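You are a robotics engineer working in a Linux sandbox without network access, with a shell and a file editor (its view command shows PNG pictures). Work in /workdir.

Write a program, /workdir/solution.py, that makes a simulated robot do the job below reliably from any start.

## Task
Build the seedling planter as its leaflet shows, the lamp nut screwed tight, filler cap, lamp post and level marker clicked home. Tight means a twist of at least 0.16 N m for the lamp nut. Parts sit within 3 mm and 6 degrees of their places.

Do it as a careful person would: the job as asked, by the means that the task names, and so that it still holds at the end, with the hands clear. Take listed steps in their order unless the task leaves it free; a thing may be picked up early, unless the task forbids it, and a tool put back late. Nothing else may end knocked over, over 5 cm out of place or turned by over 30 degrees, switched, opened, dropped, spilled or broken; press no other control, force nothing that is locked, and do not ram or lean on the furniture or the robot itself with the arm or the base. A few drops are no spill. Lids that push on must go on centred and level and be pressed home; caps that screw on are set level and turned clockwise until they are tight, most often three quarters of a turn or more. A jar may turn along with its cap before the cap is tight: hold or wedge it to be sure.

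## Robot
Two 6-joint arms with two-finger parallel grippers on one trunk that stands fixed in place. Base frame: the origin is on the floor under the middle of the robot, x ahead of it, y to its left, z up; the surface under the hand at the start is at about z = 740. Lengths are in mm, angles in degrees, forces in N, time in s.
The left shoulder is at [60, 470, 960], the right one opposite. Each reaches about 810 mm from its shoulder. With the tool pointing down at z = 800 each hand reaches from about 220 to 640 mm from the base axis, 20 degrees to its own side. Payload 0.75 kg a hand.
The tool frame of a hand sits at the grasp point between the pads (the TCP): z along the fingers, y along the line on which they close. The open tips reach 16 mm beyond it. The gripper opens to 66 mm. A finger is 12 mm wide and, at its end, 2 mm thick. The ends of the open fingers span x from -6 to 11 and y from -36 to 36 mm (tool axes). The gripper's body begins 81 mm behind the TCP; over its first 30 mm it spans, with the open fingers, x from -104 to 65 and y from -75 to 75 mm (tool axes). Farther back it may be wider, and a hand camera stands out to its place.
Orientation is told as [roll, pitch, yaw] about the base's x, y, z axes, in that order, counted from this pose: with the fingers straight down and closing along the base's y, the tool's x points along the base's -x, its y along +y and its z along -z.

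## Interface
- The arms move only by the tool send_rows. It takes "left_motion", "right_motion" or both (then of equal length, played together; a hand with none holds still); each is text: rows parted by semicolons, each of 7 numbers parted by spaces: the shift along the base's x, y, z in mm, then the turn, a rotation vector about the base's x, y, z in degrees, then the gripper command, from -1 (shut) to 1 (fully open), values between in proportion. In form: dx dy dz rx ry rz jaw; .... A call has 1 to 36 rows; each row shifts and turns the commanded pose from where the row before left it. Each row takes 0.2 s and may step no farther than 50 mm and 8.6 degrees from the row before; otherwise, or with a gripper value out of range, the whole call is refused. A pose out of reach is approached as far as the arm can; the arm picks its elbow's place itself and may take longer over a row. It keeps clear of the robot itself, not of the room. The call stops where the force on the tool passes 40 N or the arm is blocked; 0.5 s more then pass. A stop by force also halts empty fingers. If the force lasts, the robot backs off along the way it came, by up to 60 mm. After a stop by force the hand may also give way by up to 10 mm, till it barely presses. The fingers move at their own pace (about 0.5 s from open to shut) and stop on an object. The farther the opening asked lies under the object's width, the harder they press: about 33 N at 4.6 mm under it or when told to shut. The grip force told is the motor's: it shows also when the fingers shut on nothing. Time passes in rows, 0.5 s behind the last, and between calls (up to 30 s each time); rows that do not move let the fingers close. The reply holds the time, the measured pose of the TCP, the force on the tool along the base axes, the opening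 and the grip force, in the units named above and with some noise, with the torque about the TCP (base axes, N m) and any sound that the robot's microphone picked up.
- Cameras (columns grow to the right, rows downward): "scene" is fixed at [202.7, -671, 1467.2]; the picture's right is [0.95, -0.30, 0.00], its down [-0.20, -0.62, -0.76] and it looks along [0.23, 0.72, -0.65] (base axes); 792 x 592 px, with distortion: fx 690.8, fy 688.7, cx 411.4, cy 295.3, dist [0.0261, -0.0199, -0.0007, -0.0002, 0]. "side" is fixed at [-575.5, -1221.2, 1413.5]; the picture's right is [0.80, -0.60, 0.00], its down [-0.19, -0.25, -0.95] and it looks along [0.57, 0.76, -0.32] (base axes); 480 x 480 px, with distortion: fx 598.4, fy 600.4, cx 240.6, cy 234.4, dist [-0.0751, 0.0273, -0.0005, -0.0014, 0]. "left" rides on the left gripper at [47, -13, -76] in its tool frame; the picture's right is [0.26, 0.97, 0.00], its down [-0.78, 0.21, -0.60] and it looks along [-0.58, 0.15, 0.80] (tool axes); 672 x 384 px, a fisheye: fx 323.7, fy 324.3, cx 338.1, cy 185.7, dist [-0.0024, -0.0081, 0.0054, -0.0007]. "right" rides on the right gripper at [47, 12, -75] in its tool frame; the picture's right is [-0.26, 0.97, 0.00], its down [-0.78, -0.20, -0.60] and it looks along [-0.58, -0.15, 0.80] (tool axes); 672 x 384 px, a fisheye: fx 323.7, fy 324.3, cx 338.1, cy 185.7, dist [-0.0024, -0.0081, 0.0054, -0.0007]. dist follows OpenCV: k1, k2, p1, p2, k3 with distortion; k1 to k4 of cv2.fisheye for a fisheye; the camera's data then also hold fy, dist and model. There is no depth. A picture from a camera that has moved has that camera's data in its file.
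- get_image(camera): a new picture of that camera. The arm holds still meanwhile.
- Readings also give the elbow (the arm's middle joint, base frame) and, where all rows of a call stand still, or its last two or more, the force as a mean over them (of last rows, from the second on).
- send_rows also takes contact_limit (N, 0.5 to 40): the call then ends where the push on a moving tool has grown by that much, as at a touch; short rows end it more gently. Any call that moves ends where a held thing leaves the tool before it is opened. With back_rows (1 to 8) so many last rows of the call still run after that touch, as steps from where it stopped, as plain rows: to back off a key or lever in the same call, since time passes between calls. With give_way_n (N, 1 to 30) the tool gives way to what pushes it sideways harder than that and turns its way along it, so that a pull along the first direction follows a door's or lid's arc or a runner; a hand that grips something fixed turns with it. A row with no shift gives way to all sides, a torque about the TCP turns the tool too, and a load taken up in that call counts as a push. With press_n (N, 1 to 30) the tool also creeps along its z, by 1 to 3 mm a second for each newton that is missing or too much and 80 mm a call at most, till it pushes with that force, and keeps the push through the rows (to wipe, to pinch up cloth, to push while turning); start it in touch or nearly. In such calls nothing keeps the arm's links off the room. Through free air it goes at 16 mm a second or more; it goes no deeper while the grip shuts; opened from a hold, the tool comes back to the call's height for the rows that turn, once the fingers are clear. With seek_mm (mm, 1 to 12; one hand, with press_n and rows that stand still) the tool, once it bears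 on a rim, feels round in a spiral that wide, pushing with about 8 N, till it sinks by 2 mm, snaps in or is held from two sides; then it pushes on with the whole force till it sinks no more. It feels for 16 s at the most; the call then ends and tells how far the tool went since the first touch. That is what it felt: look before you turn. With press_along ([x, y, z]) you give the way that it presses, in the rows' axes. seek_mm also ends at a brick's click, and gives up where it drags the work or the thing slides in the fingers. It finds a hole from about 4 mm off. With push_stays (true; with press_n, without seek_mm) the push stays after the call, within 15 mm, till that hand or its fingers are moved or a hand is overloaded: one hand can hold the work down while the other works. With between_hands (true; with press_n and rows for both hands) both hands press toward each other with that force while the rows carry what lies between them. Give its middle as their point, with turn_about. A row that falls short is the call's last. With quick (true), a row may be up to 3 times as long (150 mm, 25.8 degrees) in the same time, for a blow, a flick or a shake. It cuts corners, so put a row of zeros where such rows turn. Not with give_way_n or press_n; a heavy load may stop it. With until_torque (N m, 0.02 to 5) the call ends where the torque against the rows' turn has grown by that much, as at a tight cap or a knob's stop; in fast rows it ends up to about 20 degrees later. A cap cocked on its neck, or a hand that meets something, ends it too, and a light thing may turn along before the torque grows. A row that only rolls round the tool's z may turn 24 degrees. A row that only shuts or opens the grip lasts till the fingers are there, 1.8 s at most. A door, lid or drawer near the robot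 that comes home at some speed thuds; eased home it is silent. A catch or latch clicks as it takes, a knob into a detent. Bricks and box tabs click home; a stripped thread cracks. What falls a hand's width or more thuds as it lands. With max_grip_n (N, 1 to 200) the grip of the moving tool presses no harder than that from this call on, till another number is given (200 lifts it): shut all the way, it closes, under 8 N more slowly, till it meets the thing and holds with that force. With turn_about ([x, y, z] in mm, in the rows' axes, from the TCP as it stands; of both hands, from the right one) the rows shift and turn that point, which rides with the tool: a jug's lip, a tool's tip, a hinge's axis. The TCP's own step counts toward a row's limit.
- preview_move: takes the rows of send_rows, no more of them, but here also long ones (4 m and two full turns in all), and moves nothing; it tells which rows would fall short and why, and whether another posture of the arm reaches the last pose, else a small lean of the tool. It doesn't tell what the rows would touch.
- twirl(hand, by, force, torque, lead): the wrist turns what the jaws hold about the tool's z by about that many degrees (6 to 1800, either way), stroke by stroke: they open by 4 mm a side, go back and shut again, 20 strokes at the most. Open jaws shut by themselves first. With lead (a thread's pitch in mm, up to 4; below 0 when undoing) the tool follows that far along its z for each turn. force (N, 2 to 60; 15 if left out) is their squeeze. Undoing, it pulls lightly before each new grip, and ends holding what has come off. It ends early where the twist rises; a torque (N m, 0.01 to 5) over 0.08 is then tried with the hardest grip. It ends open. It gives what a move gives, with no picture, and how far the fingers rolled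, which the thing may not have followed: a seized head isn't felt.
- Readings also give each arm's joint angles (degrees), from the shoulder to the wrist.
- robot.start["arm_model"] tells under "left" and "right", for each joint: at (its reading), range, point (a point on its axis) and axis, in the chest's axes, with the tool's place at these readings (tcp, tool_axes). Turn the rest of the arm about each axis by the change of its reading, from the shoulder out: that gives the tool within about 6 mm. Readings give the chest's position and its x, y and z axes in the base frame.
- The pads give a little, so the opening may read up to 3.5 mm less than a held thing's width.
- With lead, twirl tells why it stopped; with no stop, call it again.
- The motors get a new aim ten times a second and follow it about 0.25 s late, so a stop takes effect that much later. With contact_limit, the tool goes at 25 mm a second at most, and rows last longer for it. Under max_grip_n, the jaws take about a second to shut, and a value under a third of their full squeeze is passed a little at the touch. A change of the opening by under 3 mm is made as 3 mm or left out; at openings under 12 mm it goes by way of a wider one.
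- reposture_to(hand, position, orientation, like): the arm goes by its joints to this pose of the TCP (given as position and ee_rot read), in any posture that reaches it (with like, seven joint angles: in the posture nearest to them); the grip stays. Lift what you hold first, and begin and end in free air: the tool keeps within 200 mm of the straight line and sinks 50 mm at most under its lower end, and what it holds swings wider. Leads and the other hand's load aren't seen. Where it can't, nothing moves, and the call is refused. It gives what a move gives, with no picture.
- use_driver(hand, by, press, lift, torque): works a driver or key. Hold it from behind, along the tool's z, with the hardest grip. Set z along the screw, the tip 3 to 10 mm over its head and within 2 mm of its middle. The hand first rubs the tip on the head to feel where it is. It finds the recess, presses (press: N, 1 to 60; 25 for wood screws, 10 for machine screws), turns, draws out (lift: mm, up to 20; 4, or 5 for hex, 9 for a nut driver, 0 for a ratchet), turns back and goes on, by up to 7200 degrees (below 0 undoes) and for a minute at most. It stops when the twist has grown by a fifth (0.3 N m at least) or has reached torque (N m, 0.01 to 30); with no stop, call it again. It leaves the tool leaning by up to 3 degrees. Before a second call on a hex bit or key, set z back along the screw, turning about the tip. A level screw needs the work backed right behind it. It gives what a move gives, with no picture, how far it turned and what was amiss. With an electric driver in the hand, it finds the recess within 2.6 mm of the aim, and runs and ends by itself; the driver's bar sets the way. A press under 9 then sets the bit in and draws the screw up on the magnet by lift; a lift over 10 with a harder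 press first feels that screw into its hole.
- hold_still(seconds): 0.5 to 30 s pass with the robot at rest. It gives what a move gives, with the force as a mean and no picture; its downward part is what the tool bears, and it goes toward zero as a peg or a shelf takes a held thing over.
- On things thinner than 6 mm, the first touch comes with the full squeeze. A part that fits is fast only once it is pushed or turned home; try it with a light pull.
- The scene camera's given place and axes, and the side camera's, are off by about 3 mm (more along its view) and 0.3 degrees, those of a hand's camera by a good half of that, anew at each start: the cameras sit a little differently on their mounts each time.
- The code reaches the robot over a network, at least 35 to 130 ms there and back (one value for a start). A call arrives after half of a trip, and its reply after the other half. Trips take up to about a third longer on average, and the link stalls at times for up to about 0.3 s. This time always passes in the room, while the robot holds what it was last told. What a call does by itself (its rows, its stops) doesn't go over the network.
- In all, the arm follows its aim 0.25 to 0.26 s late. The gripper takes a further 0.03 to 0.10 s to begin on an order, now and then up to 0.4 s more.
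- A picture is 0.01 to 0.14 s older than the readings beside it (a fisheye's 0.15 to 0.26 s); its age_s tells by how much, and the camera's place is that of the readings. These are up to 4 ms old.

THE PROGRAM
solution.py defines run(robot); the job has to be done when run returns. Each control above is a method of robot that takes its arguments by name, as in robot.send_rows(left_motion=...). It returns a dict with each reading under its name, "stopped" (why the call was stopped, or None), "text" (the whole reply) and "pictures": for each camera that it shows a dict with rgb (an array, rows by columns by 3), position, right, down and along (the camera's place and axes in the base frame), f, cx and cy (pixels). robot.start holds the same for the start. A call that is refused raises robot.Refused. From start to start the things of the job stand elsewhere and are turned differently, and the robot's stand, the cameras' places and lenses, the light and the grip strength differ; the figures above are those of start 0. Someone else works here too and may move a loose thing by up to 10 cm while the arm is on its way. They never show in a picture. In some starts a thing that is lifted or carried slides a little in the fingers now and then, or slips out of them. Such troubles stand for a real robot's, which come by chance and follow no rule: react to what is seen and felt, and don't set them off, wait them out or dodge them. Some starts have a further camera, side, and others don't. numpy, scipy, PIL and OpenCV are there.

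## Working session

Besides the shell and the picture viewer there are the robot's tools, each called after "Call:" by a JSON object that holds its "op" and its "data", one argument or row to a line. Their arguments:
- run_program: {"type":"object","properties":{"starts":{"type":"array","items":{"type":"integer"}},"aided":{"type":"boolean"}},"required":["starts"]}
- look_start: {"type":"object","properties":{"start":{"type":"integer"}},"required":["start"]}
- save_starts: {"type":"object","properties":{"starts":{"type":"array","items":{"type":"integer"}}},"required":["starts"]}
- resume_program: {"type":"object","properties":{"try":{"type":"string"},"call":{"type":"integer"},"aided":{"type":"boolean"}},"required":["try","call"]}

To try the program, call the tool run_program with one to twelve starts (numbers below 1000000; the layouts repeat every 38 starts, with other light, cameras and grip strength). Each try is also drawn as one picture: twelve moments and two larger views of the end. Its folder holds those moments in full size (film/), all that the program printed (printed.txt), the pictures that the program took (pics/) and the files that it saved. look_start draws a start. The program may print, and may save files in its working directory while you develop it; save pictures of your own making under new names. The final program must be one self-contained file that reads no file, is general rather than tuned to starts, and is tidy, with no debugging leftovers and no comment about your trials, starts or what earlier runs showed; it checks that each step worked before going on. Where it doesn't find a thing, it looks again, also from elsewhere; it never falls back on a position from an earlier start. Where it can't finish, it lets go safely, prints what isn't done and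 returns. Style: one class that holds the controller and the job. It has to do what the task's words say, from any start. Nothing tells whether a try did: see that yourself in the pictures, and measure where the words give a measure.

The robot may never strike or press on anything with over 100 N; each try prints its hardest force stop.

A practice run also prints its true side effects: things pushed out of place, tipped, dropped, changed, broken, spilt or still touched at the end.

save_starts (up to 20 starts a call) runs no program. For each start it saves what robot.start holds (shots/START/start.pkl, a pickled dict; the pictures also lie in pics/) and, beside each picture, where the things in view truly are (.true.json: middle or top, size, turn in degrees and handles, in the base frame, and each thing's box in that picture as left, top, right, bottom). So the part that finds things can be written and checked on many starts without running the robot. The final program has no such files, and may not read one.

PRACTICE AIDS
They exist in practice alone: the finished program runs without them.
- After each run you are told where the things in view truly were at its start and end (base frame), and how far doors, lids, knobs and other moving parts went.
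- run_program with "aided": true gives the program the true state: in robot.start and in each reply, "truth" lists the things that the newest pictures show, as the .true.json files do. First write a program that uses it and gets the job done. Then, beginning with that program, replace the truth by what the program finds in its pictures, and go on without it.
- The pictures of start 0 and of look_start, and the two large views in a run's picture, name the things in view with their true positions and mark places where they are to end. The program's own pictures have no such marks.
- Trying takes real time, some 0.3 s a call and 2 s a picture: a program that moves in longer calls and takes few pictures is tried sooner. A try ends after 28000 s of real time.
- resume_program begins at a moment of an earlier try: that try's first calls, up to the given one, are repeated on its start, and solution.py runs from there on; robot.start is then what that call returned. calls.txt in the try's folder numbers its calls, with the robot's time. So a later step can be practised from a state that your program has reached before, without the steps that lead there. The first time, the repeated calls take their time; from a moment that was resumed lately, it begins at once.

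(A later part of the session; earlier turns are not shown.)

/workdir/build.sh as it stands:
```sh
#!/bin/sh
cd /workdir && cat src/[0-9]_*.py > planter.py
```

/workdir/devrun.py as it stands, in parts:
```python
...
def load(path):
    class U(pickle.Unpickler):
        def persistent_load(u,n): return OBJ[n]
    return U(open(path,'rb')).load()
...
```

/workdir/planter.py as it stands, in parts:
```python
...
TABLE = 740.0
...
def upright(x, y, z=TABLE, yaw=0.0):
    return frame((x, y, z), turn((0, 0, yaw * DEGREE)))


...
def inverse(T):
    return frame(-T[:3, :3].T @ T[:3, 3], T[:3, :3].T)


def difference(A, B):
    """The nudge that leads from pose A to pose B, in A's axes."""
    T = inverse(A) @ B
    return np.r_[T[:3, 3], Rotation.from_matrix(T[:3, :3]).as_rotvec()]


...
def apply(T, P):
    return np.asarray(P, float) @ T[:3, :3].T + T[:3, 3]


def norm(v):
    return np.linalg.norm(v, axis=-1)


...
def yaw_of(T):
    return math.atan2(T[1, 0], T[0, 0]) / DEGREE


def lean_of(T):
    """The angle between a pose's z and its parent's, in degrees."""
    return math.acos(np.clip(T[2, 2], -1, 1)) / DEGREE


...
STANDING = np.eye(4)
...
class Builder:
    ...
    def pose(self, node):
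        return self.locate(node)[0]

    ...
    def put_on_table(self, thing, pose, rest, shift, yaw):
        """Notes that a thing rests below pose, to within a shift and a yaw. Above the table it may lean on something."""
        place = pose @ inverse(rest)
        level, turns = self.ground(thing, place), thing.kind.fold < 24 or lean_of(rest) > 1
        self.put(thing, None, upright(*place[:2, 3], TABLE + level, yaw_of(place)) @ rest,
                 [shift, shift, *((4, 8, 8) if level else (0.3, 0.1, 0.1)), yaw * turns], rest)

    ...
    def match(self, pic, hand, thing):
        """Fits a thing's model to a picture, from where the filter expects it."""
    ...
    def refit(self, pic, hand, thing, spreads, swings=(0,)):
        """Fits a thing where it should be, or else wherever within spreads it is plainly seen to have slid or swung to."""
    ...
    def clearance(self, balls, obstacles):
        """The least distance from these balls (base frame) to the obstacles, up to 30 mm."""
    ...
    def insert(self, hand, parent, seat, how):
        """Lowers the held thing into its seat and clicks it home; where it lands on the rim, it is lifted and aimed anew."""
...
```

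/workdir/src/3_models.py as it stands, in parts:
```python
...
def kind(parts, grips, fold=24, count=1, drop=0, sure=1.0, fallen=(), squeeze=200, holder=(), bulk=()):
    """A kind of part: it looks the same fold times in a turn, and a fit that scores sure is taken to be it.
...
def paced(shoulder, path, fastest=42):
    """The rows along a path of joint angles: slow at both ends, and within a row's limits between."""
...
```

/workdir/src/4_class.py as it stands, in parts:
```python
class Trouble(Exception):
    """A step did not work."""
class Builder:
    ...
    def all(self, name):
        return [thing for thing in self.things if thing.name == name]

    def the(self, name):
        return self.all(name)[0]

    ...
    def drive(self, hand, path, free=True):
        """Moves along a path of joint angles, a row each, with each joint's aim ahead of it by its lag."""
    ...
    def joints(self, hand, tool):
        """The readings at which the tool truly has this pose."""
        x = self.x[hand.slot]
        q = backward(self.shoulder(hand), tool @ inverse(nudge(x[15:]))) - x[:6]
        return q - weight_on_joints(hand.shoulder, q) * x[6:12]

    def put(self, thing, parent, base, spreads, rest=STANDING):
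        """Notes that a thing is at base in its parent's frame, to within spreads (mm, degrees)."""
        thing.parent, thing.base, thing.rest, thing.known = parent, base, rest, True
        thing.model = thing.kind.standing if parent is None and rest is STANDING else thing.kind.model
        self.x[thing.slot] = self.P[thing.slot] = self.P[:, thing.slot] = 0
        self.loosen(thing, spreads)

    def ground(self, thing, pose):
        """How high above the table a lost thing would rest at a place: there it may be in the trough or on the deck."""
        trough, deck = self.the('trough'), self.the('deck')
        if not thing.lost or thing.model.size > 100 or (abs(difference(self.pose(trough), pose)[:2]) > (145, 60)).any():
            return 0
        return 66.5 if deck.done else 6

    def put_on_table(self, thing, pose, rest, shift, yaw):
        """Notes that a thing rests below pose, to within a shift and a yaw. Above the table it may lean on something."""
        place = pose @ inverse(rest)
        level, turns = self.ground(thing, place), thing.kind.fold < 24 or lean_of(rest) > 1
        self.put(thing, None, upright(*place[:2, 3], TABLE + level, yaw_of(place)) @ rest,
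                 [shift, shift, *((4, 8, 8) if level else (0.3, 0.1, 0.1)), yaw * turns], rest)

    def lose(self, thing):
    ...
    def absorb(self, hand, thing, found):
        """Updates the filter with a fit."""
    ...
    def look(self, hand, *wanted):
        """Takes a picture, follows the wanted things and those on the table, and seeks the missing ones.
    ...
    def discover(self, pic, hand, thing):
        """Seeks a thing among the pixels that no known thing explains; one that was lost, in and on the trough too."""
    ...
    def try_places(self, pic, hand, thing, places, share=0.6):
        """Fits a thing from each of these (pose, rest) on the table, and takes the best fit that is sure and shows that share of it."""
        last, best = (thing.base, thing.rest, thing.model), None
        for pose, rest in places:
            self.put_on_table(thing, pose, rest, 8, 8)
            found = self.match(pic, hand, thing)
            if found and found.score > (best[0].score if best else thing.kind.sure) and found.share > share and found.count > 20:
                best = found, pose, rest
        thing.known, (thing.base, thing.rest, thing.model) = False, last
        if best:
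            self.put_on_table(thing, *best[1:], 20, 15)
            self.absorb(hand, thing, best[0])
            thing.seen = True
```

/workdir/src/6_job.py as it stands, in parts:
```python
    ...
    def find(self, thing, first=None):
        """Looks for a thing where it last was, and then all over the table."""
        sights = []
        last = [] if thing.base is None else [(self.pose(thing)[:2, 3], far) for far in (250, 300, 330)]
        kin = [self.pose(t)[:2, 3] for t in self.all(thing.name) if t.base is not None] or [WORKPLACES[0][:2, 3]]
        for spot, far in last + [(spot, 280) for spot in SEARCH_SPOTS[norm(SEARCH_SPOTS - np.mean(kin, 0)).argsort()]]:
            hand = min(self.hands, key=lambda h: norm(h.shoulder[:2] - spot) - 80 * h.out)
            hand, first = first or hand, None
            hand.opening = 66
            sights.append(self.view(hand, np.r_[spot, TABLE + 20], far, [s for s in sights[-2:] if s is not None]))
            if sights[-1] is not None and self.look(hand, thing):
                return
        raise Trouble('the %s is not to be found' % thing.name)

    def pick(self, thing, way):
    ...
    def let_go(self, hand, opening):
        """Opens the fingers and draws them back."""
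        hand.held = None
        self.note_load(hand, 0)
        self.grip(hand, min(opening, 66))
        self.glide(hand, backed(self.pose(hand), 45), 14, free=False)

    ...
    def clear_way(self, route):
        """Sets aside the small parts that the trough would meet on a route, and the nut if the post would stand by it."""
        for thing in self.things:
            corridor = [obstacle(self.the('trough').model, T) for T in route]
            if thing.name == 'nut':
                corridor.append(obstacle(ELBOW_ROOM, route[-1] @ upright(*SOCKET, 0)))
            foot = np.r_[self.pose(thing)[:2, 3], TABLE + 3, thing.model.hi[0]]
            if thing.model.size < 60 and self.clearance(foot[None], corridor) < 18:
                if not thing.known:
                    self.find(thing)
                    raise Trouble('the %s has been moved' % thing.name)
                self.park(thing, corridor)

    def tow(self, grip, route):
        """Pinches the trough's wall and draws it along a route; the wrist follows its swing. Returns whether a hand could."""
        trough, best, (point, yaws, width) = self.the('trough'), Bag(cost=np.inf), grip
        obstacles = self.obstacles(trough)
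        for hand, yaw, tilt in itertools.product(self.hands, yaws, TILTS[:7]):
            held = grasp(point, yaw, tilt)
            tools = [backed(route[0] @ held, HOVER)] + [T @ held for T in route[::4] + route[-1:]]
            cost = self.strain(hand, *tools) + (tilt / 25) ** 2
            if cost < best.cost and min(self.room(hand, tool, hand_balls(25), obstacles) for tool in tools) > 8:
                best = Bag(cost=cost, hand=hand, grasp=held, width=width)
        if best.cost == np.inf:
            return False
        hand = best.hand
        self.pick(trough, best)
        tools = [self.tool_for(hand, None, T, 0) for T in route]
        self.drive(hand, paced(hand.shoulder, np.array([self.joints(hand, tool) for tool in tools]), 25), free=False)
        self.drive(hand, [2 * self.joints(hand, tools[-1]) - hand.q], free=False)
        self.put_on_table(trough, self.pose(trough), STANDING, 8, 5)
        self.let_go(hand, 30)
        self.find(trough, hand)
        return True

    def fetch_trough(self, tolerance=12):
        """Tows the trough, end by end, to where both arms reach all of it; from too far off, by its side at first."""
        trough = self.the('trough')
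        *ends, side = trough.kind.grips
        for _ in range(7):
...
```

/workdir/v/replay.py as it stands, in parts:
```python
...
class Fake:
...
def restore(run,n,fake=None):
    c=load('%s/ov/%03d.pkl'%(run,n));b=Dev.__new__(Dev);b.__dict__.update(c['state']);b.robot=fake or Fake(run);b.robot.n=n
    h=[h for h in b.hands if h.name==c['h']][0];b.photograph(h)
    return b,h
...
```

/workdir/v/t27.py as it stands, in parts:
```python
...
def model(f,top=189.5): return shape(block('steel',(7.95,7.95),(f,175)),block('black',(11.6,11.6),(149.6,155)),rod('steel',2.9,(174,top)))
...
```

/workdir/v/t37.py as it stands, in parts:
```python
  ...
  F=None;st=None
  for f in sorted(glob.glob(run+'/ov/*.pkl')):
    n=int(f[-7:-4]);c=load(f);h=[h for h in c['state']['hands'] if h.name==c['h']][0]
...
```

View /workdir/v/a.png

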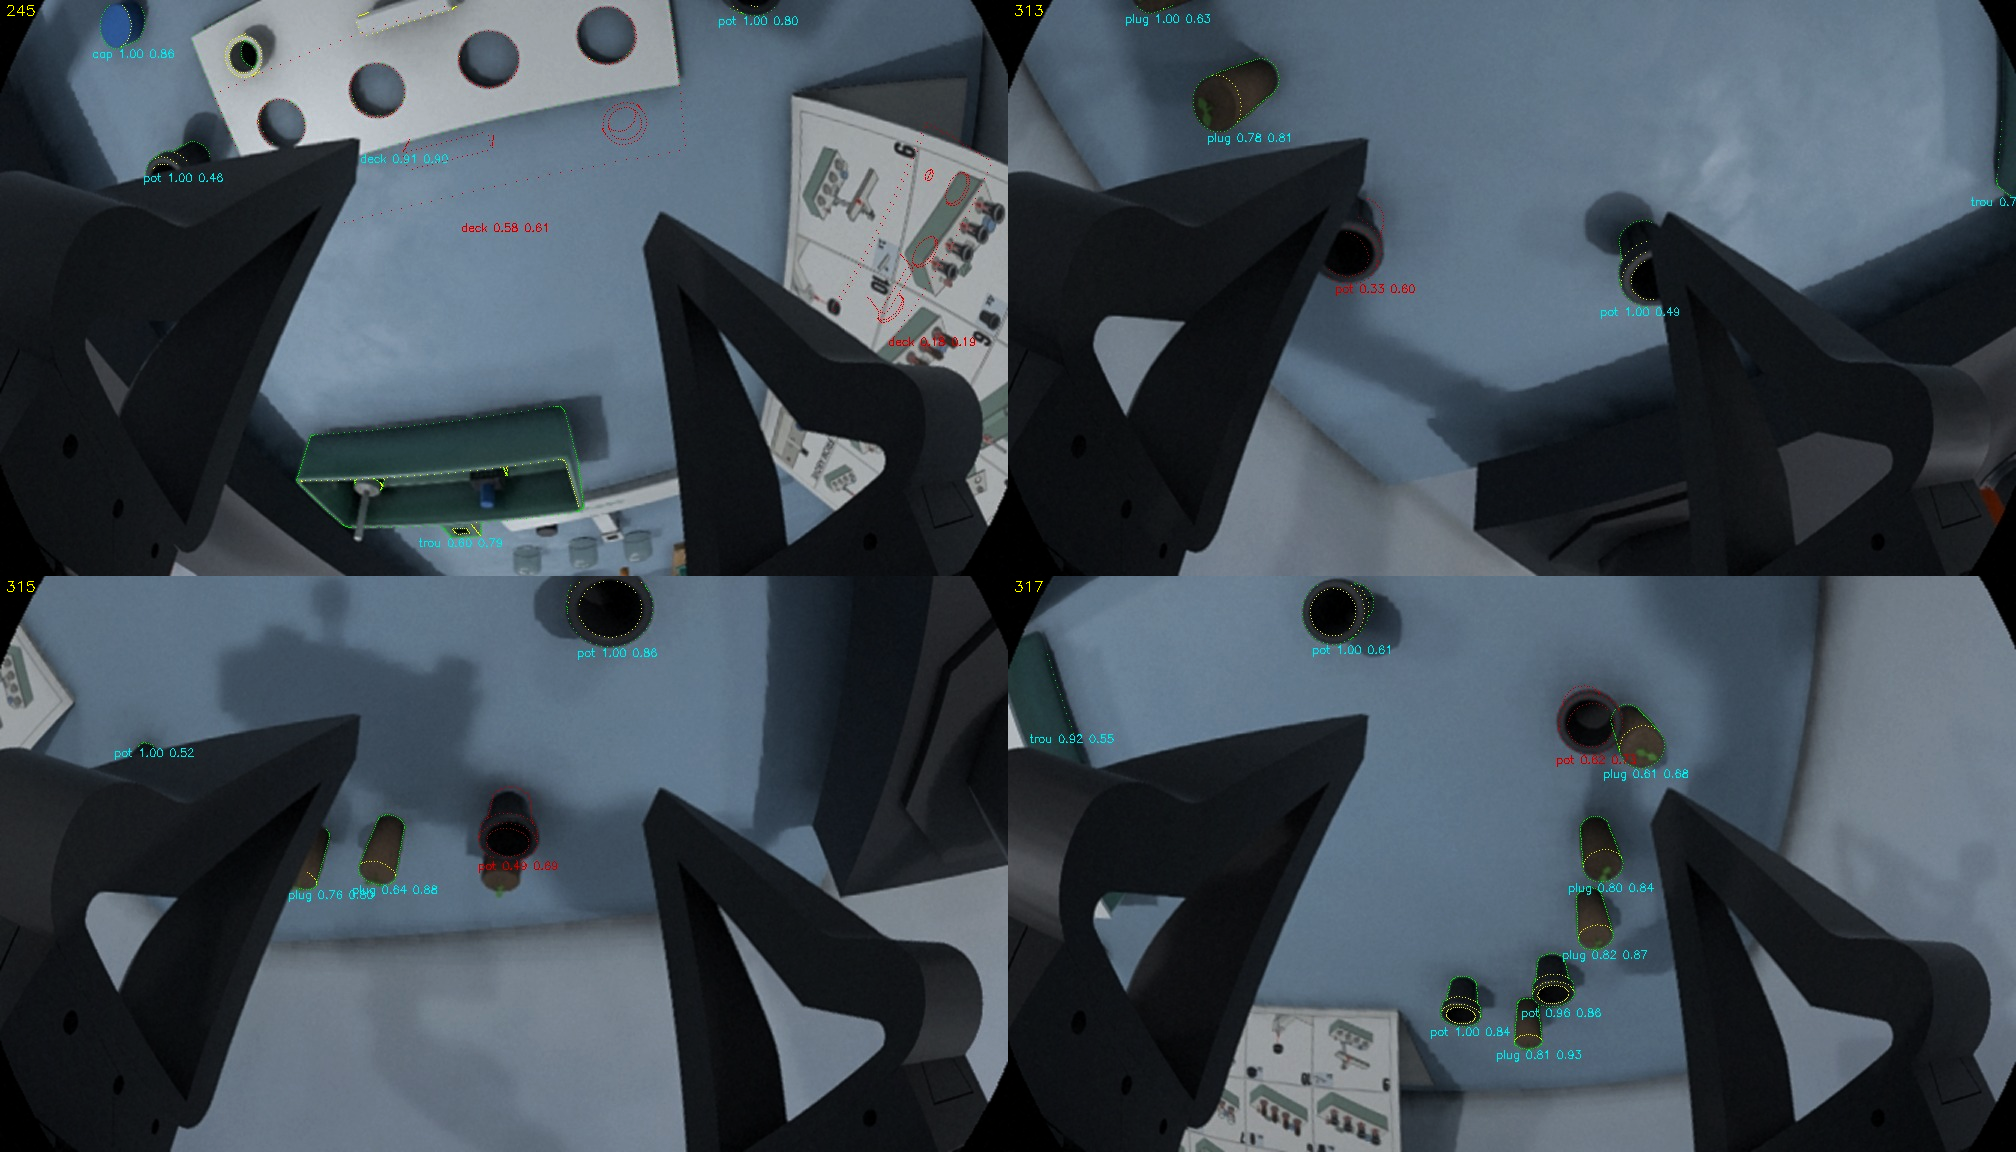

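```bash
cd /workdir && cat > v/t40.py <<'E'
"""hits of trough/deck/head the right way round and flipped, in survey looks"""
import sys;sys.path.insert(0,'/workdir')
from v.replay import *
for run in sys.argv[2:]:
    F=Fake(run);out=[]
    for f in sorted(glob.glob(run+'/ov/*.pkl'),key=lambda f:int(os.path.basename(f)[:-4])):
        n=int(os.path.basename(f)[:-4])
        if n>int(os.environ.get('N',30)): break
        b,h=restore(run,n,F);t=b.the(sys.argv[1])
        if not t.known or t.parent: continue
        T=b.pose(t);r=[]
        for yaw in (0,180):
            b.put_on_table(t,T@upright(0,0,0,yaw),STANDING,8,8);m=b.match(b.pic,h,t)
            r.append(m)
        if r[0] and r[1] and r[0].score>.6: out.append('%d: %.2f/%d/%d sh%.2f | %.2f/%d/%d'%(n,r[0].score,r[0].hits,len(r[0].edges.P),r[0].share,r[1].score,r[1].hits,len(r[1].edges.P)))
    print(run[5:],'; '.join(out),flush=True)
E
OMP_NUM_THREADS=1 python v/t40.py trough runs/035_start{55,38,49,53} & OMP_NUM_THREADS=1 python v/t40.py trough runs/035_start{56,61,62,69}; wait
```

```text
035_start55 9: 1.32/154/353 sh0.70 | 1.31/383/525; 15: 1.33/62/146 sh0.25 | 1.34/82/96; 18: 0.72/141/511 sh0.84 | 1.06/284/396; 20: 1.19/160/392 sh0.78 | 1.37/428/536; 22: 1.19/70/79 sh0.14 | 1.19/70/79; 26: 1.38/31/31 sh0.06 | 1.38/31/31; 30: 0.88/87/238 sh0.61 | 1.23/211/303
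035_start56 7: 1.37/415/527 sh0.83 | 1.10/119/273; 9: 1.41/371/436 sh0.67 | 1.00/194/408; 11: 1.29/44/49 sh0.08 | 1.29/44/49; 15: 1.37/51/54 sh0.09 | 1.37/51/138; 18: 1.18/241/352 sh0.60 | 0.77/132/433; 20: 1.47/440/506 sh0.85 | 1.14/202/429; 22: 1.27/155/175 sh0.28 | 1.16/81/121; 26: 1.28/39/39 sh0.06 | 1.28/39/39
035_start61 9: 1.37/304/418 sh0.66 | 0.97/195/427; 11: 0.98/313/377 sh0.60 | 0.90/58/183; 15: 1.27/83/107 sh0.19 | 1.27/67/78; 18: 1.35/273/336 sh0.55 | 1.06/172/344; 20: 1.46/395/436 sh0.71 | 1.00/201/397; 22: 1.02/252/286 sh0.43 | 0.67/48/179; 30: 1.31/75/84 sh0.14 | 0.02/7/86
035_start38 2: 1.30/351/429 sh0.68 | 0.87/139/339; 4: 1.40/222/248 sh0.39 | 1.39/101/120; 7: 1.42/215/240 sh0.38 | 1.42/94/104; 9: 1.38/391/444 sh0.71 | 1.03/188/348; 11: 1.23/140/178 sh0.29 | 1.16/60/129; 15: 1.38/34/35 sh0.06 | 1.38/33/34; 18: 1.45/416/467 sh0.77 | 1.07/200/447; 20: 1.32/480/570 sh0.90 | 0.88/157/465; 22: 1.14/280/316 sh0.48 | 0.68/95/245; 24: 1.39/279/321 sh0.48 | 1.22/75/83
035_start49 9: 1.33/301/416 sh0.66 | 0.96/189/434; 11: 1.06/277/318 sh0.50 | 0.78/46/158; 15: 1.42/45/52 sh0.10 | 1.44/51/85; 18: 1.27/297/379 sh0.63 | 0.89/162/373; 20: 1.44/365/438 sh0.73 | 0.90/195/391; 22: 1.07/258/295 sh0.44 | 0.68/55/203; 26: 1.30/45/52 sh0.08 | 1.30/45/54
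035_start62 9: 1.31/354/459 sh0.73 | 0.94/189/406; 11: 1.10/314/364 sh0.56 | 0.78/45/160; 15: 1.08/104/140 sh0.24 | 1.08/73/94; 18: 1.29/256/340 sh0.57 | 0.93/146/357; 20: 1.43/367/421 sh0.71 | 1.07/199/408; 22: 1.04/235/285 sh0.43 | 0.72/66/168; 26: 1.33/43/44 sh0.07 | 1.33/43/44; 28: 1.28/39/46 sh0.07 | 0.30/23/100; 30: 1.41/99/124 sh0.19 | 1.43/84/94
035_start53 9: 1.46/405/484 sh0.77 | 1.07/218/426; 11: 1.10/80/128 sh0.19 | 1.12/56/82; 15: 1.37/151/170 sh0.29 | 1.37/96/101; 18: 1.27/519/618 sh0.95 | 0.83/181/474; 20: 1.19/473/560 sh0.86 | 0.83/145/373; 22: 1.41/43/49 sh0.07 | 1.19/43/57; 24: 1.04/26/34 sh0.06 | 1.06/25/34; 29: 1.34/163/178 sh0.31 | 0.73/72/202
035_start69 7: 1.41/429/562 sh0.86 | 1.21/153/285; 9: 1.21/323/450 sh0.69 | 0.72/125/371; 11: 1.29/77/109 sh0.18 | 0.47/71/450; 15: 1.43/64/72 sh0.13 | 1.44/58/133; 18: 1.39/406/485 sh0.80 | 0.85/122/322; 20: 1.26/349/458 sh0.72 | 0.80/99/367; 22: 1.20/54/69 sh0.11 | 0.61/55/133; 24: 1.41/57/58 sh0.09 | 1.42/56/57; 30: 1.03/293/388 sh0.59 | 0.65/140/400
```

```bash
cd /workdir && cat > v/e1.py <<'E'
from v.sub import sub
f='src/4_class.py'
sub(f,'''    def put_on_table(self, thing, pose, rest, shift, yaw):
        """Notes that a thing rests below pose, to within a shift and a yaw. Above the table it may lean on something."""
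        place = pose @ inverse(rest)
        level, turns = self.ground(thing, place), thing.kind.fold < 24 or lean_of(rest) > 1
        self.put(thing, None, upright(*place[:2, 3], TABLE + level, yaw_of(place)) @ rest,
                 [shift, shift, *((4, 8, 8) if level else (0.3, 0.1, 0.1)), yaw * turns], rest)
''','''    def put_on_table(self, thing, pose, rest, shift, yaw, leaning=False):
        """Notes that a thing rests below pose, to within a shift and a yaw. Above the table it may always be leaning."""
        place = pose @ inverse(rest)
        level, turns = self.ground(thing, place), thing.kind.fold < 24 or lean_of(rest) > 1
        self.put(thing, None, upright(*place[:2, 3], TABLE + level, yaw_of(place)) @ rest,
                 [shift, shift, *((4, 8, 8) if level or leaning else (0.3, 0.1, 0.1)), yaw * turns], rest)
''')
sub(f,'''        """Fits a thing from each of these (pose, rest) on the table, and takes the best fit that is sure and shows that share of it."""
        last, best = (thing.base, thing.rest, thing.model), None
        for pose, rest in places:
            self.put_on_table(thing, pose, rest, 8, 8)
            found = self.match(pic, hand, thing)
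            if found and found.score > (best[0].score if best else thing.kind.sure) and found.share > share and found.count > 20:
                best = found, pose, rest
        thing.known, (thing.base, thing.rest, thing.model) = False, last
        if best:
            self.put_on_table(thing, *best[1:], 20, 15)
            self.absorb(hand, thing, best[0])
            thing.seen = True
''','''        """Fits a thing from each of these (pose, rest) on the table, and takes the best sure fit that shows that share of it.

        An outline may fit in several ways, such as end for end; a way that meets far more edges rules out the others.
        """
        last, fits = (thing.base, thing.rest, thing.model), []
        for (pose, rest), leaning in itertools.product(places, range(1 + thing.lost)):
            self.put_on_table(thing, pose, rest, 8, 8, leaning)
            found = self.match(pic, hand, thing)
            if found and found.score > 0.8 * thing.kind.sure:
                found.score -= 0.1 * leaning
                found.middle, found.start = apply(found.pose, thing.model.middle), (pose, rest, 20, 15, leaning)
                fits.append(found)
        thing.known, (thing.base, thing.rest, thing.model) = False, last
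        for found in sorted(fits, key=lambda found: -found.score):
            rival = max(other.hits for other in fits if norm(other.middle - found.middle) < thing.model.size / 2)
            if found.score > thing.kind.sure and found.share > share and found.count > 20 and found.hits > 0.75 * rival:
                self.put_on_table(thing, *found.start)
                self.absorb(hand, thing, found)
                thing.seen = True
                return
''')
f='src/6_job.py'
sub(f,'''        """Looks for a thing where it last was, and then all over the table."""''','''        """Looks for a thing where it last was, and then all over the table; once work has begun it may have been knocked over."""''')
sub(f,'''            if sights[-1] is not None and self.look(hand, thing):
                return
''','''            if sights[-1] is not None and self.look(hand, thing):
                return
            thing.lost = self.workplace is not None
''')
sub(f,'''            if thing.model.size < 60 and self.clearance(foot[None], corridor) < 18:''','''            if thing.model.size < 60 and not thing.parent and self.clearance(foot[None], corridor) < 18:''')
sub(f,'''        self.drive(hand, paced(hand.shoulder, np.array([self.joints(hand, tool) for tool in tools]), 25), free=False)
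        self.drive(hand, [2 * self.joints(hand, tools[-1]) - hand.q], free=False)
        self.put_on_table(trough, self.pose(trough), STANDING, 8, 5)
        self.let_go(hand, 30)
        self.find(trough, hand)
        return True
''','''        self.drive(hand, paced(hand.shoulder, np.array([self.joints(hand, tool) for tool in tools]), 25), free=False)
        blocked = hand.stopped
        if not blocked:
            self.drive(hand, [2 * self.joints(hand, tools[-1]) - hand.q], free=False)
        self.put_on_table(trough, self.pose(trough), STANDING, 8, 5)
        self.let_go(hand, 30)
        self.find(trough, hand)
        if blocked:
            raise Trouble('the trough is held up')
        return True
''')
E
python v/e1.py 2>&1 || PYTHONPATH=. python v/e1.py; ./build.sh
cat > v/t41.py <<'E'
"""re-discover: run n name [lost]"""
import sys;sys.path.insert(0,'/workdir')
from v.replay import *
run=glob.glob('runs/%s*'%sys.argv[1])[0];F=Fake(run);out=[]
for a in sys.argv[2:]:
    n,name,*k=a.split(':');b,h=restore(run,int(n),F)
    t=next((t for t in b.all(name) if not t.known),b.the(name));t.known=False;t.lost=bool(k);t0=time.time()
    b.discover(b.pic,h,t)
    print(a,t.known,fmt(b.pose(t)) if t.known else '',['%.2f/%d'%(e[1].score,e[1].hits)+'*'*e[2] for e in b.fits if e[1].score>.7],'%.1fs'%(time.time()-t0))
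E
python v/t41.py 035_start55 9:trough 18:trough 20:trough 30:trough; python v/t41.py 035_start38 313:pot:l 315:pot:l 317:pot:l 319:pot:l 321:pot:l 243:deck:l 245:deck:l
```

```text
9:trough True (530.1,47.3,739.9 y-89.8 l0.0) ['1.34/149', '1.32/388*'] 0.4s
18:trough False  ['0.85/197'] 0.4s
20:trough True (531.7,46.3,739.9 y-90.4 l0.0) ['1.37/430*', '1.00/106'] 0.4s
30:trough False  [] 0.3s
313:pot:l False  ['0.78/22', '0.81/28', '0.92/33', '0.80/35'] 0.4s
315:pot:l True (401.9,574.4,742.3 y-0.8 l14.3) ['0.84/73', '1.22/114*', '0.83/67', '0.82/64'] 0.3s
317:pot:l True (399.4,568.8,745.2 y-0.2 l7.3) ['0.99/66', '1.30/86*'] 0.4s
319:pot:l True (400.3,572.6,744.5 y-0.1 l8.0) ['0.74/55', '1.03/70*', '0.78/47', '0.79/49'] 0.8s
321:pot:l True (402.1,574.0,741.9 y-0.7 l13.4) ['0.86/81', '1.13/78*'] 0.3s
243:deck:l True (499.6,437.2,740.8 y-1.6 l0.2) ['1.40/296', '1.30/296*', '0.86/210', '0.86/202'] 1.3s
245:deck:l True (500.2,437.6,740.1 y-1.5 l0.0) ['1.36/414*', '1.27/416', '0.89/248', '0.81/253'] 1.2s
```

```bash
cd /workdir && awk '/CHECKPOINT fit_in deck/{f=1} /CHECKPOINT fit_in marker/{f=0} f' runs/035_start49/printed.txt | cut -c1-210; echo; sed -n '/#118 /,/#142 /p' runs/035_start62/printed.txt | cut -c1-210
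```

```text
#151 CHECKPOINT fit_in deck t=249 real 384
#151 PICK deck (556.6,279.1,739.7 y-0.3 l0.1) left cost 0.3 tilt 0 [-19.  48. -19.   2.  61. -17.]
#152    drive l 16 mv [ 45.    2.8  -2.6   0.1   0.7 120.7] err [-0.1   0.   -0.21  0.28  0.14 -0.32] tcp [ 0.7 -0.2  1. ] 
#153  look l deck[0.92/0.97/161] d=[ 0.1  0.7 -0.  -0.  -0.  -0.1]
#154    drive l 4 mv [ 0.2  2.5  1.3 -0.3 -3.8  0.4] err [-0.03  0.06 -0.25  0.03  0.38 -0.14] tcp [-0.1 -0.2  0.6] 
#155    drive l 4 mv [ 0.   1.9  0.5 -0.  -2.6  0.1] err [-0.01  0.04 -0.09  0.02  0.03 -0.18] tcp [ 0.3 -0.2  0.1] 
#156    drive l 1 mv [ 0.   0.3  0.1 -0.  -0.4  0.2] err [-0.02 -0.1   0.19  0.03 -0.11 -0.2 ] tcp [-0.4  0.1  0.1] 
#157  grip 0 gap 11.4 F 26.7
#158    drive l 3 mv [-0.  -2.2 -0.3 -0.   2.6  0. ] err [ 0.03  0.11  0.16 -0.06  0.14  0.12] tcp [-1.6  0.7 -1.8] C F[1.2, -0.1, -9.2] gap 11.4
#159  look l deck[1.00/0.87/57] d=[ 0.1  0.   0.6 -0.3 -0.1  0.1]
#160    drive l 30 mv [-35.5   5.1 -26.   -0.2  20.2 143.6] err [-0.15 -0.15  0.21  0.24 -0.3  -0.13] tcp [-0.3 -0.8  0.5] 
#161  look l deck[] d=[ 0.1  1.1 -0.1  0.  -0.1 -0. ] trough[0.83/0.90/24] d=[ 0.1 -0.4 -0.  -0.  -0.  -0. ]
#162    drive l 3 mv [ 0.2  0.2  2.1 -0.1 -2.2  0.2] err [ 0.01  0.24 -0.04  0.01 -0.21  0.07] tcp [ 0.4 -0.3 -2.2] 
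#163    drive l 4 mv [-0.   0.6  1.  -0.1 -1.1 -0.1] err [ 0.01 -0.47  0.74  0.12 -0.52 -0.08] tcp [0.2 0.7 0.8] C F[2.4, -3.5, 3.5] gap 11.4
#164  look l deck[] d=[ 0.1 -0.2  0.   0.  -0.   0. ] trough[0.90/0.58/47] d=[-0.2  0.1  0.   0.   0.   0. ]
#164  miss deck [ 1.  -2.1 19.7 -0.2 -0.1  0.1]
#165    drive l 14 mv [-0.   2.   0.8 -0.1 -2.5  0.1] err [-0.07 -0.69  0.16  0.35  0.09  0.11] tcp [ 0.7 -0.2  6.1] C F[12.6, -16.2, -1.9] gap 11.6
#165  miss deck [ 0.  -0.9  1.9 -0.2  0.2 -0.2]
#166  grip 21 gap 21.6 F 0.0
#167    drive l 5 mv [-0.  -2.4 -4.1 -0.   6.5  0. ] err [-0.13  0.23 -0.12  0.14  0.25 -0.17] tcp [-1.1  0.2 -1.6] C F[0.5, 0.1, -6.7] gap 21.6
#168  look l deck[1.00/0.96/75] d=[ 0.4 -1.5  1.8 -2.4 -0.2 -0.2] trough[0.64/0.47/75] d=[-0.  -0.2  0.1 -0.   0.   0. ]
#168  miss deck [ 0.4 -1.3  1.7 -2.4 -0.2 -0.2]
#169    drive l 10 mv [ 10.5   0.5  -3.1 -15.1   4.1 -28.3] err [-0.07 -0.22  0.18  0.32  0.19 -0.07] tcp [-0.5  1.1  1. ] 
#170  look l deck[1.00/0.96/163] d=[-0.3 -0.3  0.6 -0.4  0.2  0.1] trough[0.56/0.35/79] d=[-0.1 -0.2 -0.  -0.   0.   0. ]
#170  miss deck [ 0.2 -1.4  2.3 -2.8 -0.1 -0.1]
Trouble: the deck does not sit in its place.
#170 PICK deck (398.3,27.8,798.2 y-179.5 l2.8) right cost 0.1 tilt 10 [  58.   50.  -34.   -7.   65. -121.]
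#171    drive l 22 mv [  32.5  -73.3   82.9   14.4  -11.2 -108.3] err [-0.02 -0.52 -0.29 -0.    0.42  0.33] tcp [-0.4  0.   3.6] 
#172    drive r 28 mv [  45.5   69.5  -72.3   -6.1   -2.4 -133.5] err [ 0.05 -0.05  0.05 -0.08 -0.34  0.16] tcp [0.3 1.  0.4] 
#173  look r deck[1.00/0.96/194] d=[ 0.  -0.   0.2 -0.1  0.1  0.1]
#174    drive r 4 mv [-0.3  2.   1.5 -0.7 -3.7  0.3] err [ 0.07 -0.31  0.16 -0.03 -0.14  0.28] tcp [-0.3  0.6  2.3] 
#175    drive r 4 mv [-0.2  2.   0.3 -0.4 -2.3 -0. ] err [-0.06 -0.39  0.57  0.1  -0.31  0.02] tcp [-0.3 -0.8  1. ] 
#176    drive r 1 mv [ 0.   0.7 -0.5 -0.2 -0.1  0. ] err [ 0.01 -0.11  0.49 -0.08 -0.34  0.18] tcp [-0.4 -0.9 -1.4] 
#177    drive r 1 mv [-0.   0.1 -0.5  0.1  0.3 -0.2] err [ 0.07  0.16  0.22  0.03 -0.09 -0.09] tcp [-1.3 -0.5 -2.8] 
#178    drive r 1 mv [-0.1 -0.2 -0.2 -0.   0.1  0.1] err [ 0.05  0.12 -0.02 -0.02  0.08  0.07] tcp [-0.6 -0.1 -1.1] 
#179  grip 0 gap 11.4 F 27.1
#180    drive r 5 mv [-0.  -2.8 -3.6  0.3  6.3 -0.9] err [ 0.02  0.4  -0.14 -0.29  0.18  0.19] tcp [ 0.3 -0.9 -3.2] C F[-0.5, -1.5, -10.1] gap 11.4
#181  look r deck[0.98/0.66/90] d=[-0.1 -0.  -0.2 -0.1 -0.   0.1]
#182    drive r 2 mv [ 0.5  2.3 -4.6 -1.1  4.7 -0.4] err [ 0.07 -0.61  1.15 -0.19 -0.78  0.05] tcp [-0.7 -0.9  0.2] 
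#183  look r deck[] d=[-0.  -0.1  0.3 -0.1 -0.  -0. ] trough[0.68/0.85/60] d=[-0.   0.1 -0.   0.  -0.   0. ]
#184    drive r 3 mv [-0.1  1.3  0.2  0.1 -1.1  0.3] err [-0.01 -0.11 -0.1  -0.02  0.13  0.03] tcp [0.2 0.1 1.6] 
#185    drive r 4 mv [ 0.   1.   1.1  0.  -1.4  0.2] err [-0.1  -0.09  0.38  0.33 -0.35 -0.05] tcp [-0.3 -0.3 -1.3] C F[-0.7, 0.1, 2.6] gap 11.4
#186  look r deck[] d=[-0.1  0.  -0.2 -0.   0.   0. ] trough[0.56/0.62/62] d=[-0.1 -0.   0.   0.  -0.  -0. ]
#186  miss deck [ 1.7  1.7 16.6  0.2 -0.6 -0.1]
#187    drive r 14 mv [ 0.1  1.6  1.2 -0.5 -2.7  0.6] err [-0.02 -0.47  0.05 -0.39 -0.22  0.02] tcp [2.1 0.7 4.8] C F[-0.2, -1.8, -4.6] gap 11.4
#187  miss deck [-1.1  0.9 -0.   0.1  0.3  0.1]
#188  grip 21 gap 21.4 F 0.0
#189    drive r 5 mv [ 0.4 -3.4 -2.2  1.   6.1 -0.7] err [ 0.03  0.06  0.33  0.03 -0.26  0.02] tcp [-0.7 -0.3 -2.4] C F[0.9, 0.6, -6.8] gap 21.4
#190  look r deck[1.00/0.90/107] d=[-0.9  0.2 -0.4 -0.   0.2 -0.1] trough[0.97/0.93/68] d=[ 0.  -0.2  0.   0.  -0.  -0. ]
#190  miss deck [-0.9  0.4 -0.4 -0.   0.2 -0.1]

#118    drive l 4 mv [-0.1  3.8 -0.4  0.2 -3.9 -0.3] err [ 0.09 -0.53 -0.2  -0.28  1.14  0.15] tcp [-0.3  0.4  3.3] C F[-7.7, 10.8, 18.8] gap 14.8
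#119  grip 33 gap 32.8 F 0.0
#120    drive l 5 mv [-0.  -8.  -0.4 -0.3  8.6  0.3] err [-0.31 -0.17 -0.11  0.12 -0.11 -0.22] tcp [-0.  -2.2  1.3] C F[-1.0, 1.6, -9.1] gap 32.8
#120 PICK trough (577.7,52.9,739.9 y-86.4 l0.2) right cost 1.6 tilt 20 [ 39.  64. -54. -11.  65.  42.]
#121    drive l 11 mv [ 37.9 -35.2  -3.   -0.8  39.2  -7.1] err [-0.38 -0.53  0.27 -0.11 -0.14 -0.14] tcp [-1.5 -1.7  0.8] 
#122    drive r 16 mv [ 28.6  79.3 -85.6 -11.   -6.9  27.5] err [-0.04 -0.21 -0.3   0.19  0.25  0.07] tcp [0.5 0.5 3.8] 
#123  look r trough[0.91/0.73/151] d=[ 1.2 -0.5 -0.  -0.   0.   0.2]
#124    drive r 4 mv [-0.5  3.   0.2 -1.  -3.9  0.1] err [ 0.03  0.09 -0.43 -0.06  0.21  0.15] tcp [0.6 0.6 1.5] 
#125    drive r 4 mv [-0.3  2.5 -1.2 -0.5 -1.8  0.1] err [-0.06  0.37 -0.49  0.12  0.57 -0.1 ] tcp [-0.4 -1.  -1.8] 
#126    drive r 1 mv [ 0.   0.1  0.2 -0.2 -0.8  0.1] err [-0.    0.28 -0.27  0.11  0.33 -0.03] tcp [-0.7 -0.3 -1.9] 
#127    drive r 1 mv [ 0.  -0.3  0.3 -0.1 -0.3  0. ] err [ 0.12  0.31 -0.23 -0.16  0.35  0.22] tcp [-1.2 -0.  -2.3] 
#128    drive r 1 mv [-0.1 -0.3  0.2  0.2 -0.3 -0.2] err [ 0.06  0.12 -0.53 -0.05  0.38 -0.36] tcp [0.3 0.8 1.5] 
#129    drive r 1 mv [-0.1 -0.1  0.5  0.  -0.4  0.4] err [ 0.05  0.04 -0.45  0.04  0.3  -0.12] tcp [0.3 1.  1.9] 
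#130  grip 0 gap 5.8 F 29.1
#131    drive r 19 mv [ 33.7   0.   -0.1   0.9  32.  104.3] err [-1.29 -0.4   1.   -1.13 -0.71 -1.48] tcp [14.6 -6.3 -0.4] C F[-0.9, -25.1, 1.1] gap 6.2
#132    drive r 1 mv [ 2.6  0.8 -2.   2.3  1.4  3. ] err [-1.75 -0.65  1.59 -1.59 -1.09 -1.04] tcp [20.2 -8.4 -0.8] C F[3.3, -19.4, -1.2] gap 6.0
#133  grip 30 gap 30.4 F 1.4
#134    drive r 5 mv [  0.5   2.1 -12.7   0.8   9.1  -1.3] err [-0.04 -0.39  1.22 -0.02 -0.78 -0.06] tcp [ 0.4 -0.8 -2.3] C F[-1.4, -7.9, 0.8] gap 30.0
#135    drive r 13 mv [ -5.6 -18.1  23.9  -4.  -25.9 -73.2] err [-0.13  0.42 -0.2   0.02  0.07 -0.19] tcp [ 1.1 -0.5 -3.2] 
#136  look r !trough[0.21/0.18/233] d=[0. 0. 0. 0. 0. 0.] LOST trough(394,63)[0.21/0.18/233]
#137    drive r 17 mv [-57.5 -68.   75.4  14.2  -2.6 -59.8] err [ 0.01 -0.84  0.34 -0.08 -0.03  0.08] tcp [-1.9 -0.6  1.8] 
#138    drive l 12 mv [-32.4  28.8 -17.   -5.3 -25.   30.2] err [ 0.18  0.32  0.   -0.05 -0.08  0.01] tcp [ 0.9  0.7 -2.3] 
#139  look l trough[1.00/0.81/247] d=[-12.1  82.   -0.   -0.   -0.    1.2] +trough(431,-11)[1.00/0.81/247]
#139 PICK cap (262.4,-101.5,740.0 y-90.1 l0.0) right cost 0.0 tilt 0 [60. 34. 12.  1. 45. 47.]
#140    drive l 12 mv [ 32.6 -28.3  17.2   5.2  25.1 -30. ] err [-0.18 -0.36  0.2   0.11 -0.5  -0.24] tcp [ 0.5 -0.5  0.5] 
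#141    drive r 14 mv [ 49.   49.6 -24.3  -0.1 -24.7  34.1] err [-0.11  0.36 -0.07 -0.13 -0.25 -0.3 ] tcp [ 1.2 -0.3 -2.4] 
#142  look r cap[0.95/0.98/58] d=[ 0.1 -0.1 -0.   0.   0.   0. ]
```

```bash
cd /workdir && cat > v/t42.py <<'E'
"""phantoms at empty seats vs true ones at check_seat"""
import sys;sys.path.insert(0,'/workdir')
from v.replay import *
import copy,collections
res=collections.defaultdict(list)
for run in sys.argv[1:]:
    F=Fake(run)
    for f in sorted(glob.glob(run+'/ov/*.pkl'),key=lambda f:int(os.path.basename(f)[:-4])):
        n=int(os.path.basename(f)[:-4]);c=load(f)['state']
        cand=[t for t in c['things'] if t.parent is not None and not hasattr(t.parent,'shoulder') and not t.done and t.name in('pot','plug','dome','pump','float')]
        if not cand or any(h.held for h in c['hands']): continue
        b,h=restore(run,n,F);t=[t for t in b.all(cand[0].name) if t.parent and not t.done][0]
        k=sum(u.done for u in b.all(t.name));name=t.name
        def test(u,how,tag):
            b.put(u,b.the(how.parent),how.seat,[.8,.8,.8,1.2,1.2,0]);u.seen=False;b.fits=[]
            b.refit(b.pic,h,u,[3,3,5,6,6,0]);m=difference(b.pose(u.parent)@how.seat,b.pose(u))
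            ok=u.seen and norm(m[:3])<3 and norm(m[3:5])<how.play
            g=[e[1] for e in b.fits if e[2]] or [e[1] for e in b.fits]
            if g: res[u.name,tag].append((round(g[0].score,2),round(g[0].hits/len(g[0].edges.P),2),int(ok),n))
        x,P=b.x.copy(),b.P.copy()
        test(t,FITTINGS[name][k],'true');b.x,b.P=x.copy(),P.copy()
        if name in('pot','plug','dome') and k<3: test([u for u in b.all(name) if not u.done and u is not t][0],FITTINGS[name][k+1],'empty')
        if name=='pump': test(b.the('float'),FITTINGS['float'][0],'empty')
        b.x,b.P=x.copy(),P.copy()
        nxt={'pot':'plug','plug':'dome'}.get(name)
        if nxt: test(b.the(nxt),FITTINGS[nxt][k],'empty')
for k in sorted(res):
    v=np.array(res[k]);print(k,len(v),'accepted',int(v[:,2].sum()),'score',np.percentile(v[:,0],[0,10,50,90,100]).round(2),'hits',np.percentile(v[:,1],[0,10,50,90,100]).round(2), [tuple(r) for r in res[k] if k[1]=='empty' and r[2]][:8])
E
OMP_NUM_THREADS=1 python v/t42.py runs/035_start{49,53,56} > /tmp/a.txt & OMP_NUM_THREADS=1 python v/t42.py runs/035_start{61,62,69} > /tmp/b.txt; wait; cat /tmp/a.txt /tmp/b.txt | sed 's/np.float[0-9]*//g'
```

```text
('dome', 'empty') 17 accepted 6 score [0.08 0.11 0.29 0.44 0.59] hits [0.04 0.06 0.25 0.36 0.54] [((0.34), (0.28), 1, 313), ((0.57), (0.38), 1, 353), ((0.35), (0.35), 1, 394), ((0.35), (0.31), 1, 338), ((0.59), (0.54), 1, 395), ((0.36), (0.29), 1, 413)]
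('dome', 'true') 13 accepted 13 score [0.72 0.77 0.95 1.05 1.1 ] hits [0.52 0.55 0.69 0.83 0.84] []
('float', 'empty') 3 accepted 0 score [0.06 0.06 0.08 0.1  0.11] hits [0.05 0.05 0.06 0.07 0.07] []
('float', 'true') 3 accepted 3 score [1.05 1.05 1.06 1.12 1.14] hits [0.7  0.72 0.79 0.81 0.81] []
('plug', 'empty') 20 accepted 0 score [0.   0.08 0.19 0.29 0.79] hits [0.   0.05 0.14 0.22 0.58] []
('plug', 'true') 12 accepted 12 score [0.95 1.1  1.25 1.31 1.32] hits [0.46 0.53 0.7  0.76 0.76] []
('pot', 'empty') 6 accepted 1 score [0.07 0.08 0.1  0.3  0.47] hits [0.05 0.05 0.06 0.18 0.2 ] [((0.47), (0.2), 1, 279)]
('pot', 'true') 12 accepted 12 score [1.18 1.23 1.35 1.39 1.43] hits [0.62 0.64 0.77 0.81 0.82] []
('pump', 'true') 3 accepted 3 score [1.01 1.01 1.03 1.08 1.09] hits [0.58 0.58 0.59 0.61 0.62] []
('dome', 'empty') 17 accepted 2 score [0.1  0.12 0.25 0.33 0.36] hits [0.04 0.08 0.18 0.26 0.31] [((0.34), (0.31), 1, 363), ((0.36), (0.27), 1, 397)]
('dome', 'true') 12 accepted 12 score [0.73 0.79 0.9  1.11 1.11] hits [0.49 0.52 0.64 0.8  0.84] []
('float', 'empty') 3 accepted 0 score [0.07 0.07 0.08 0.08 0.08] hits [0.05 0.05 0.06 0.06 0.06] []
('float', 'true') 3 accepted 3 score [1.02 1.03 1.06 1.16 1.19] hits [0.72 0.73 0.75 0.76 0.76] []
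('plug', 'empty') 20 accepted 0 score [0.   0.   0.17 0.29 0.29] hits [0.   0.   0.12 0.19 0.22] []
('plug', 'true') 12 accepted 12 score [1.   1.09 1.27 1.33 1.35] hits [0.52 0.52 0.66 0.71 0.73] []
('pot', 'empty') 6 accepted 0 score [0.06 0.07 0.08 0.22 0.25] hits [0.09 0.12 0.16 0.18 0.2 ] []
('pot', 'true') 12 accepted 12 score [1.18 1.22 1.27 1.33 1.4 ] hits [0.61 0.64 0.71 0.81 0.84] []
('pump', 'true') 3 accepted 3 score [1.13 1.16 1.28 1.3  1.31] hits [0.68 0.7  0.76 0.83 0.85] []
```

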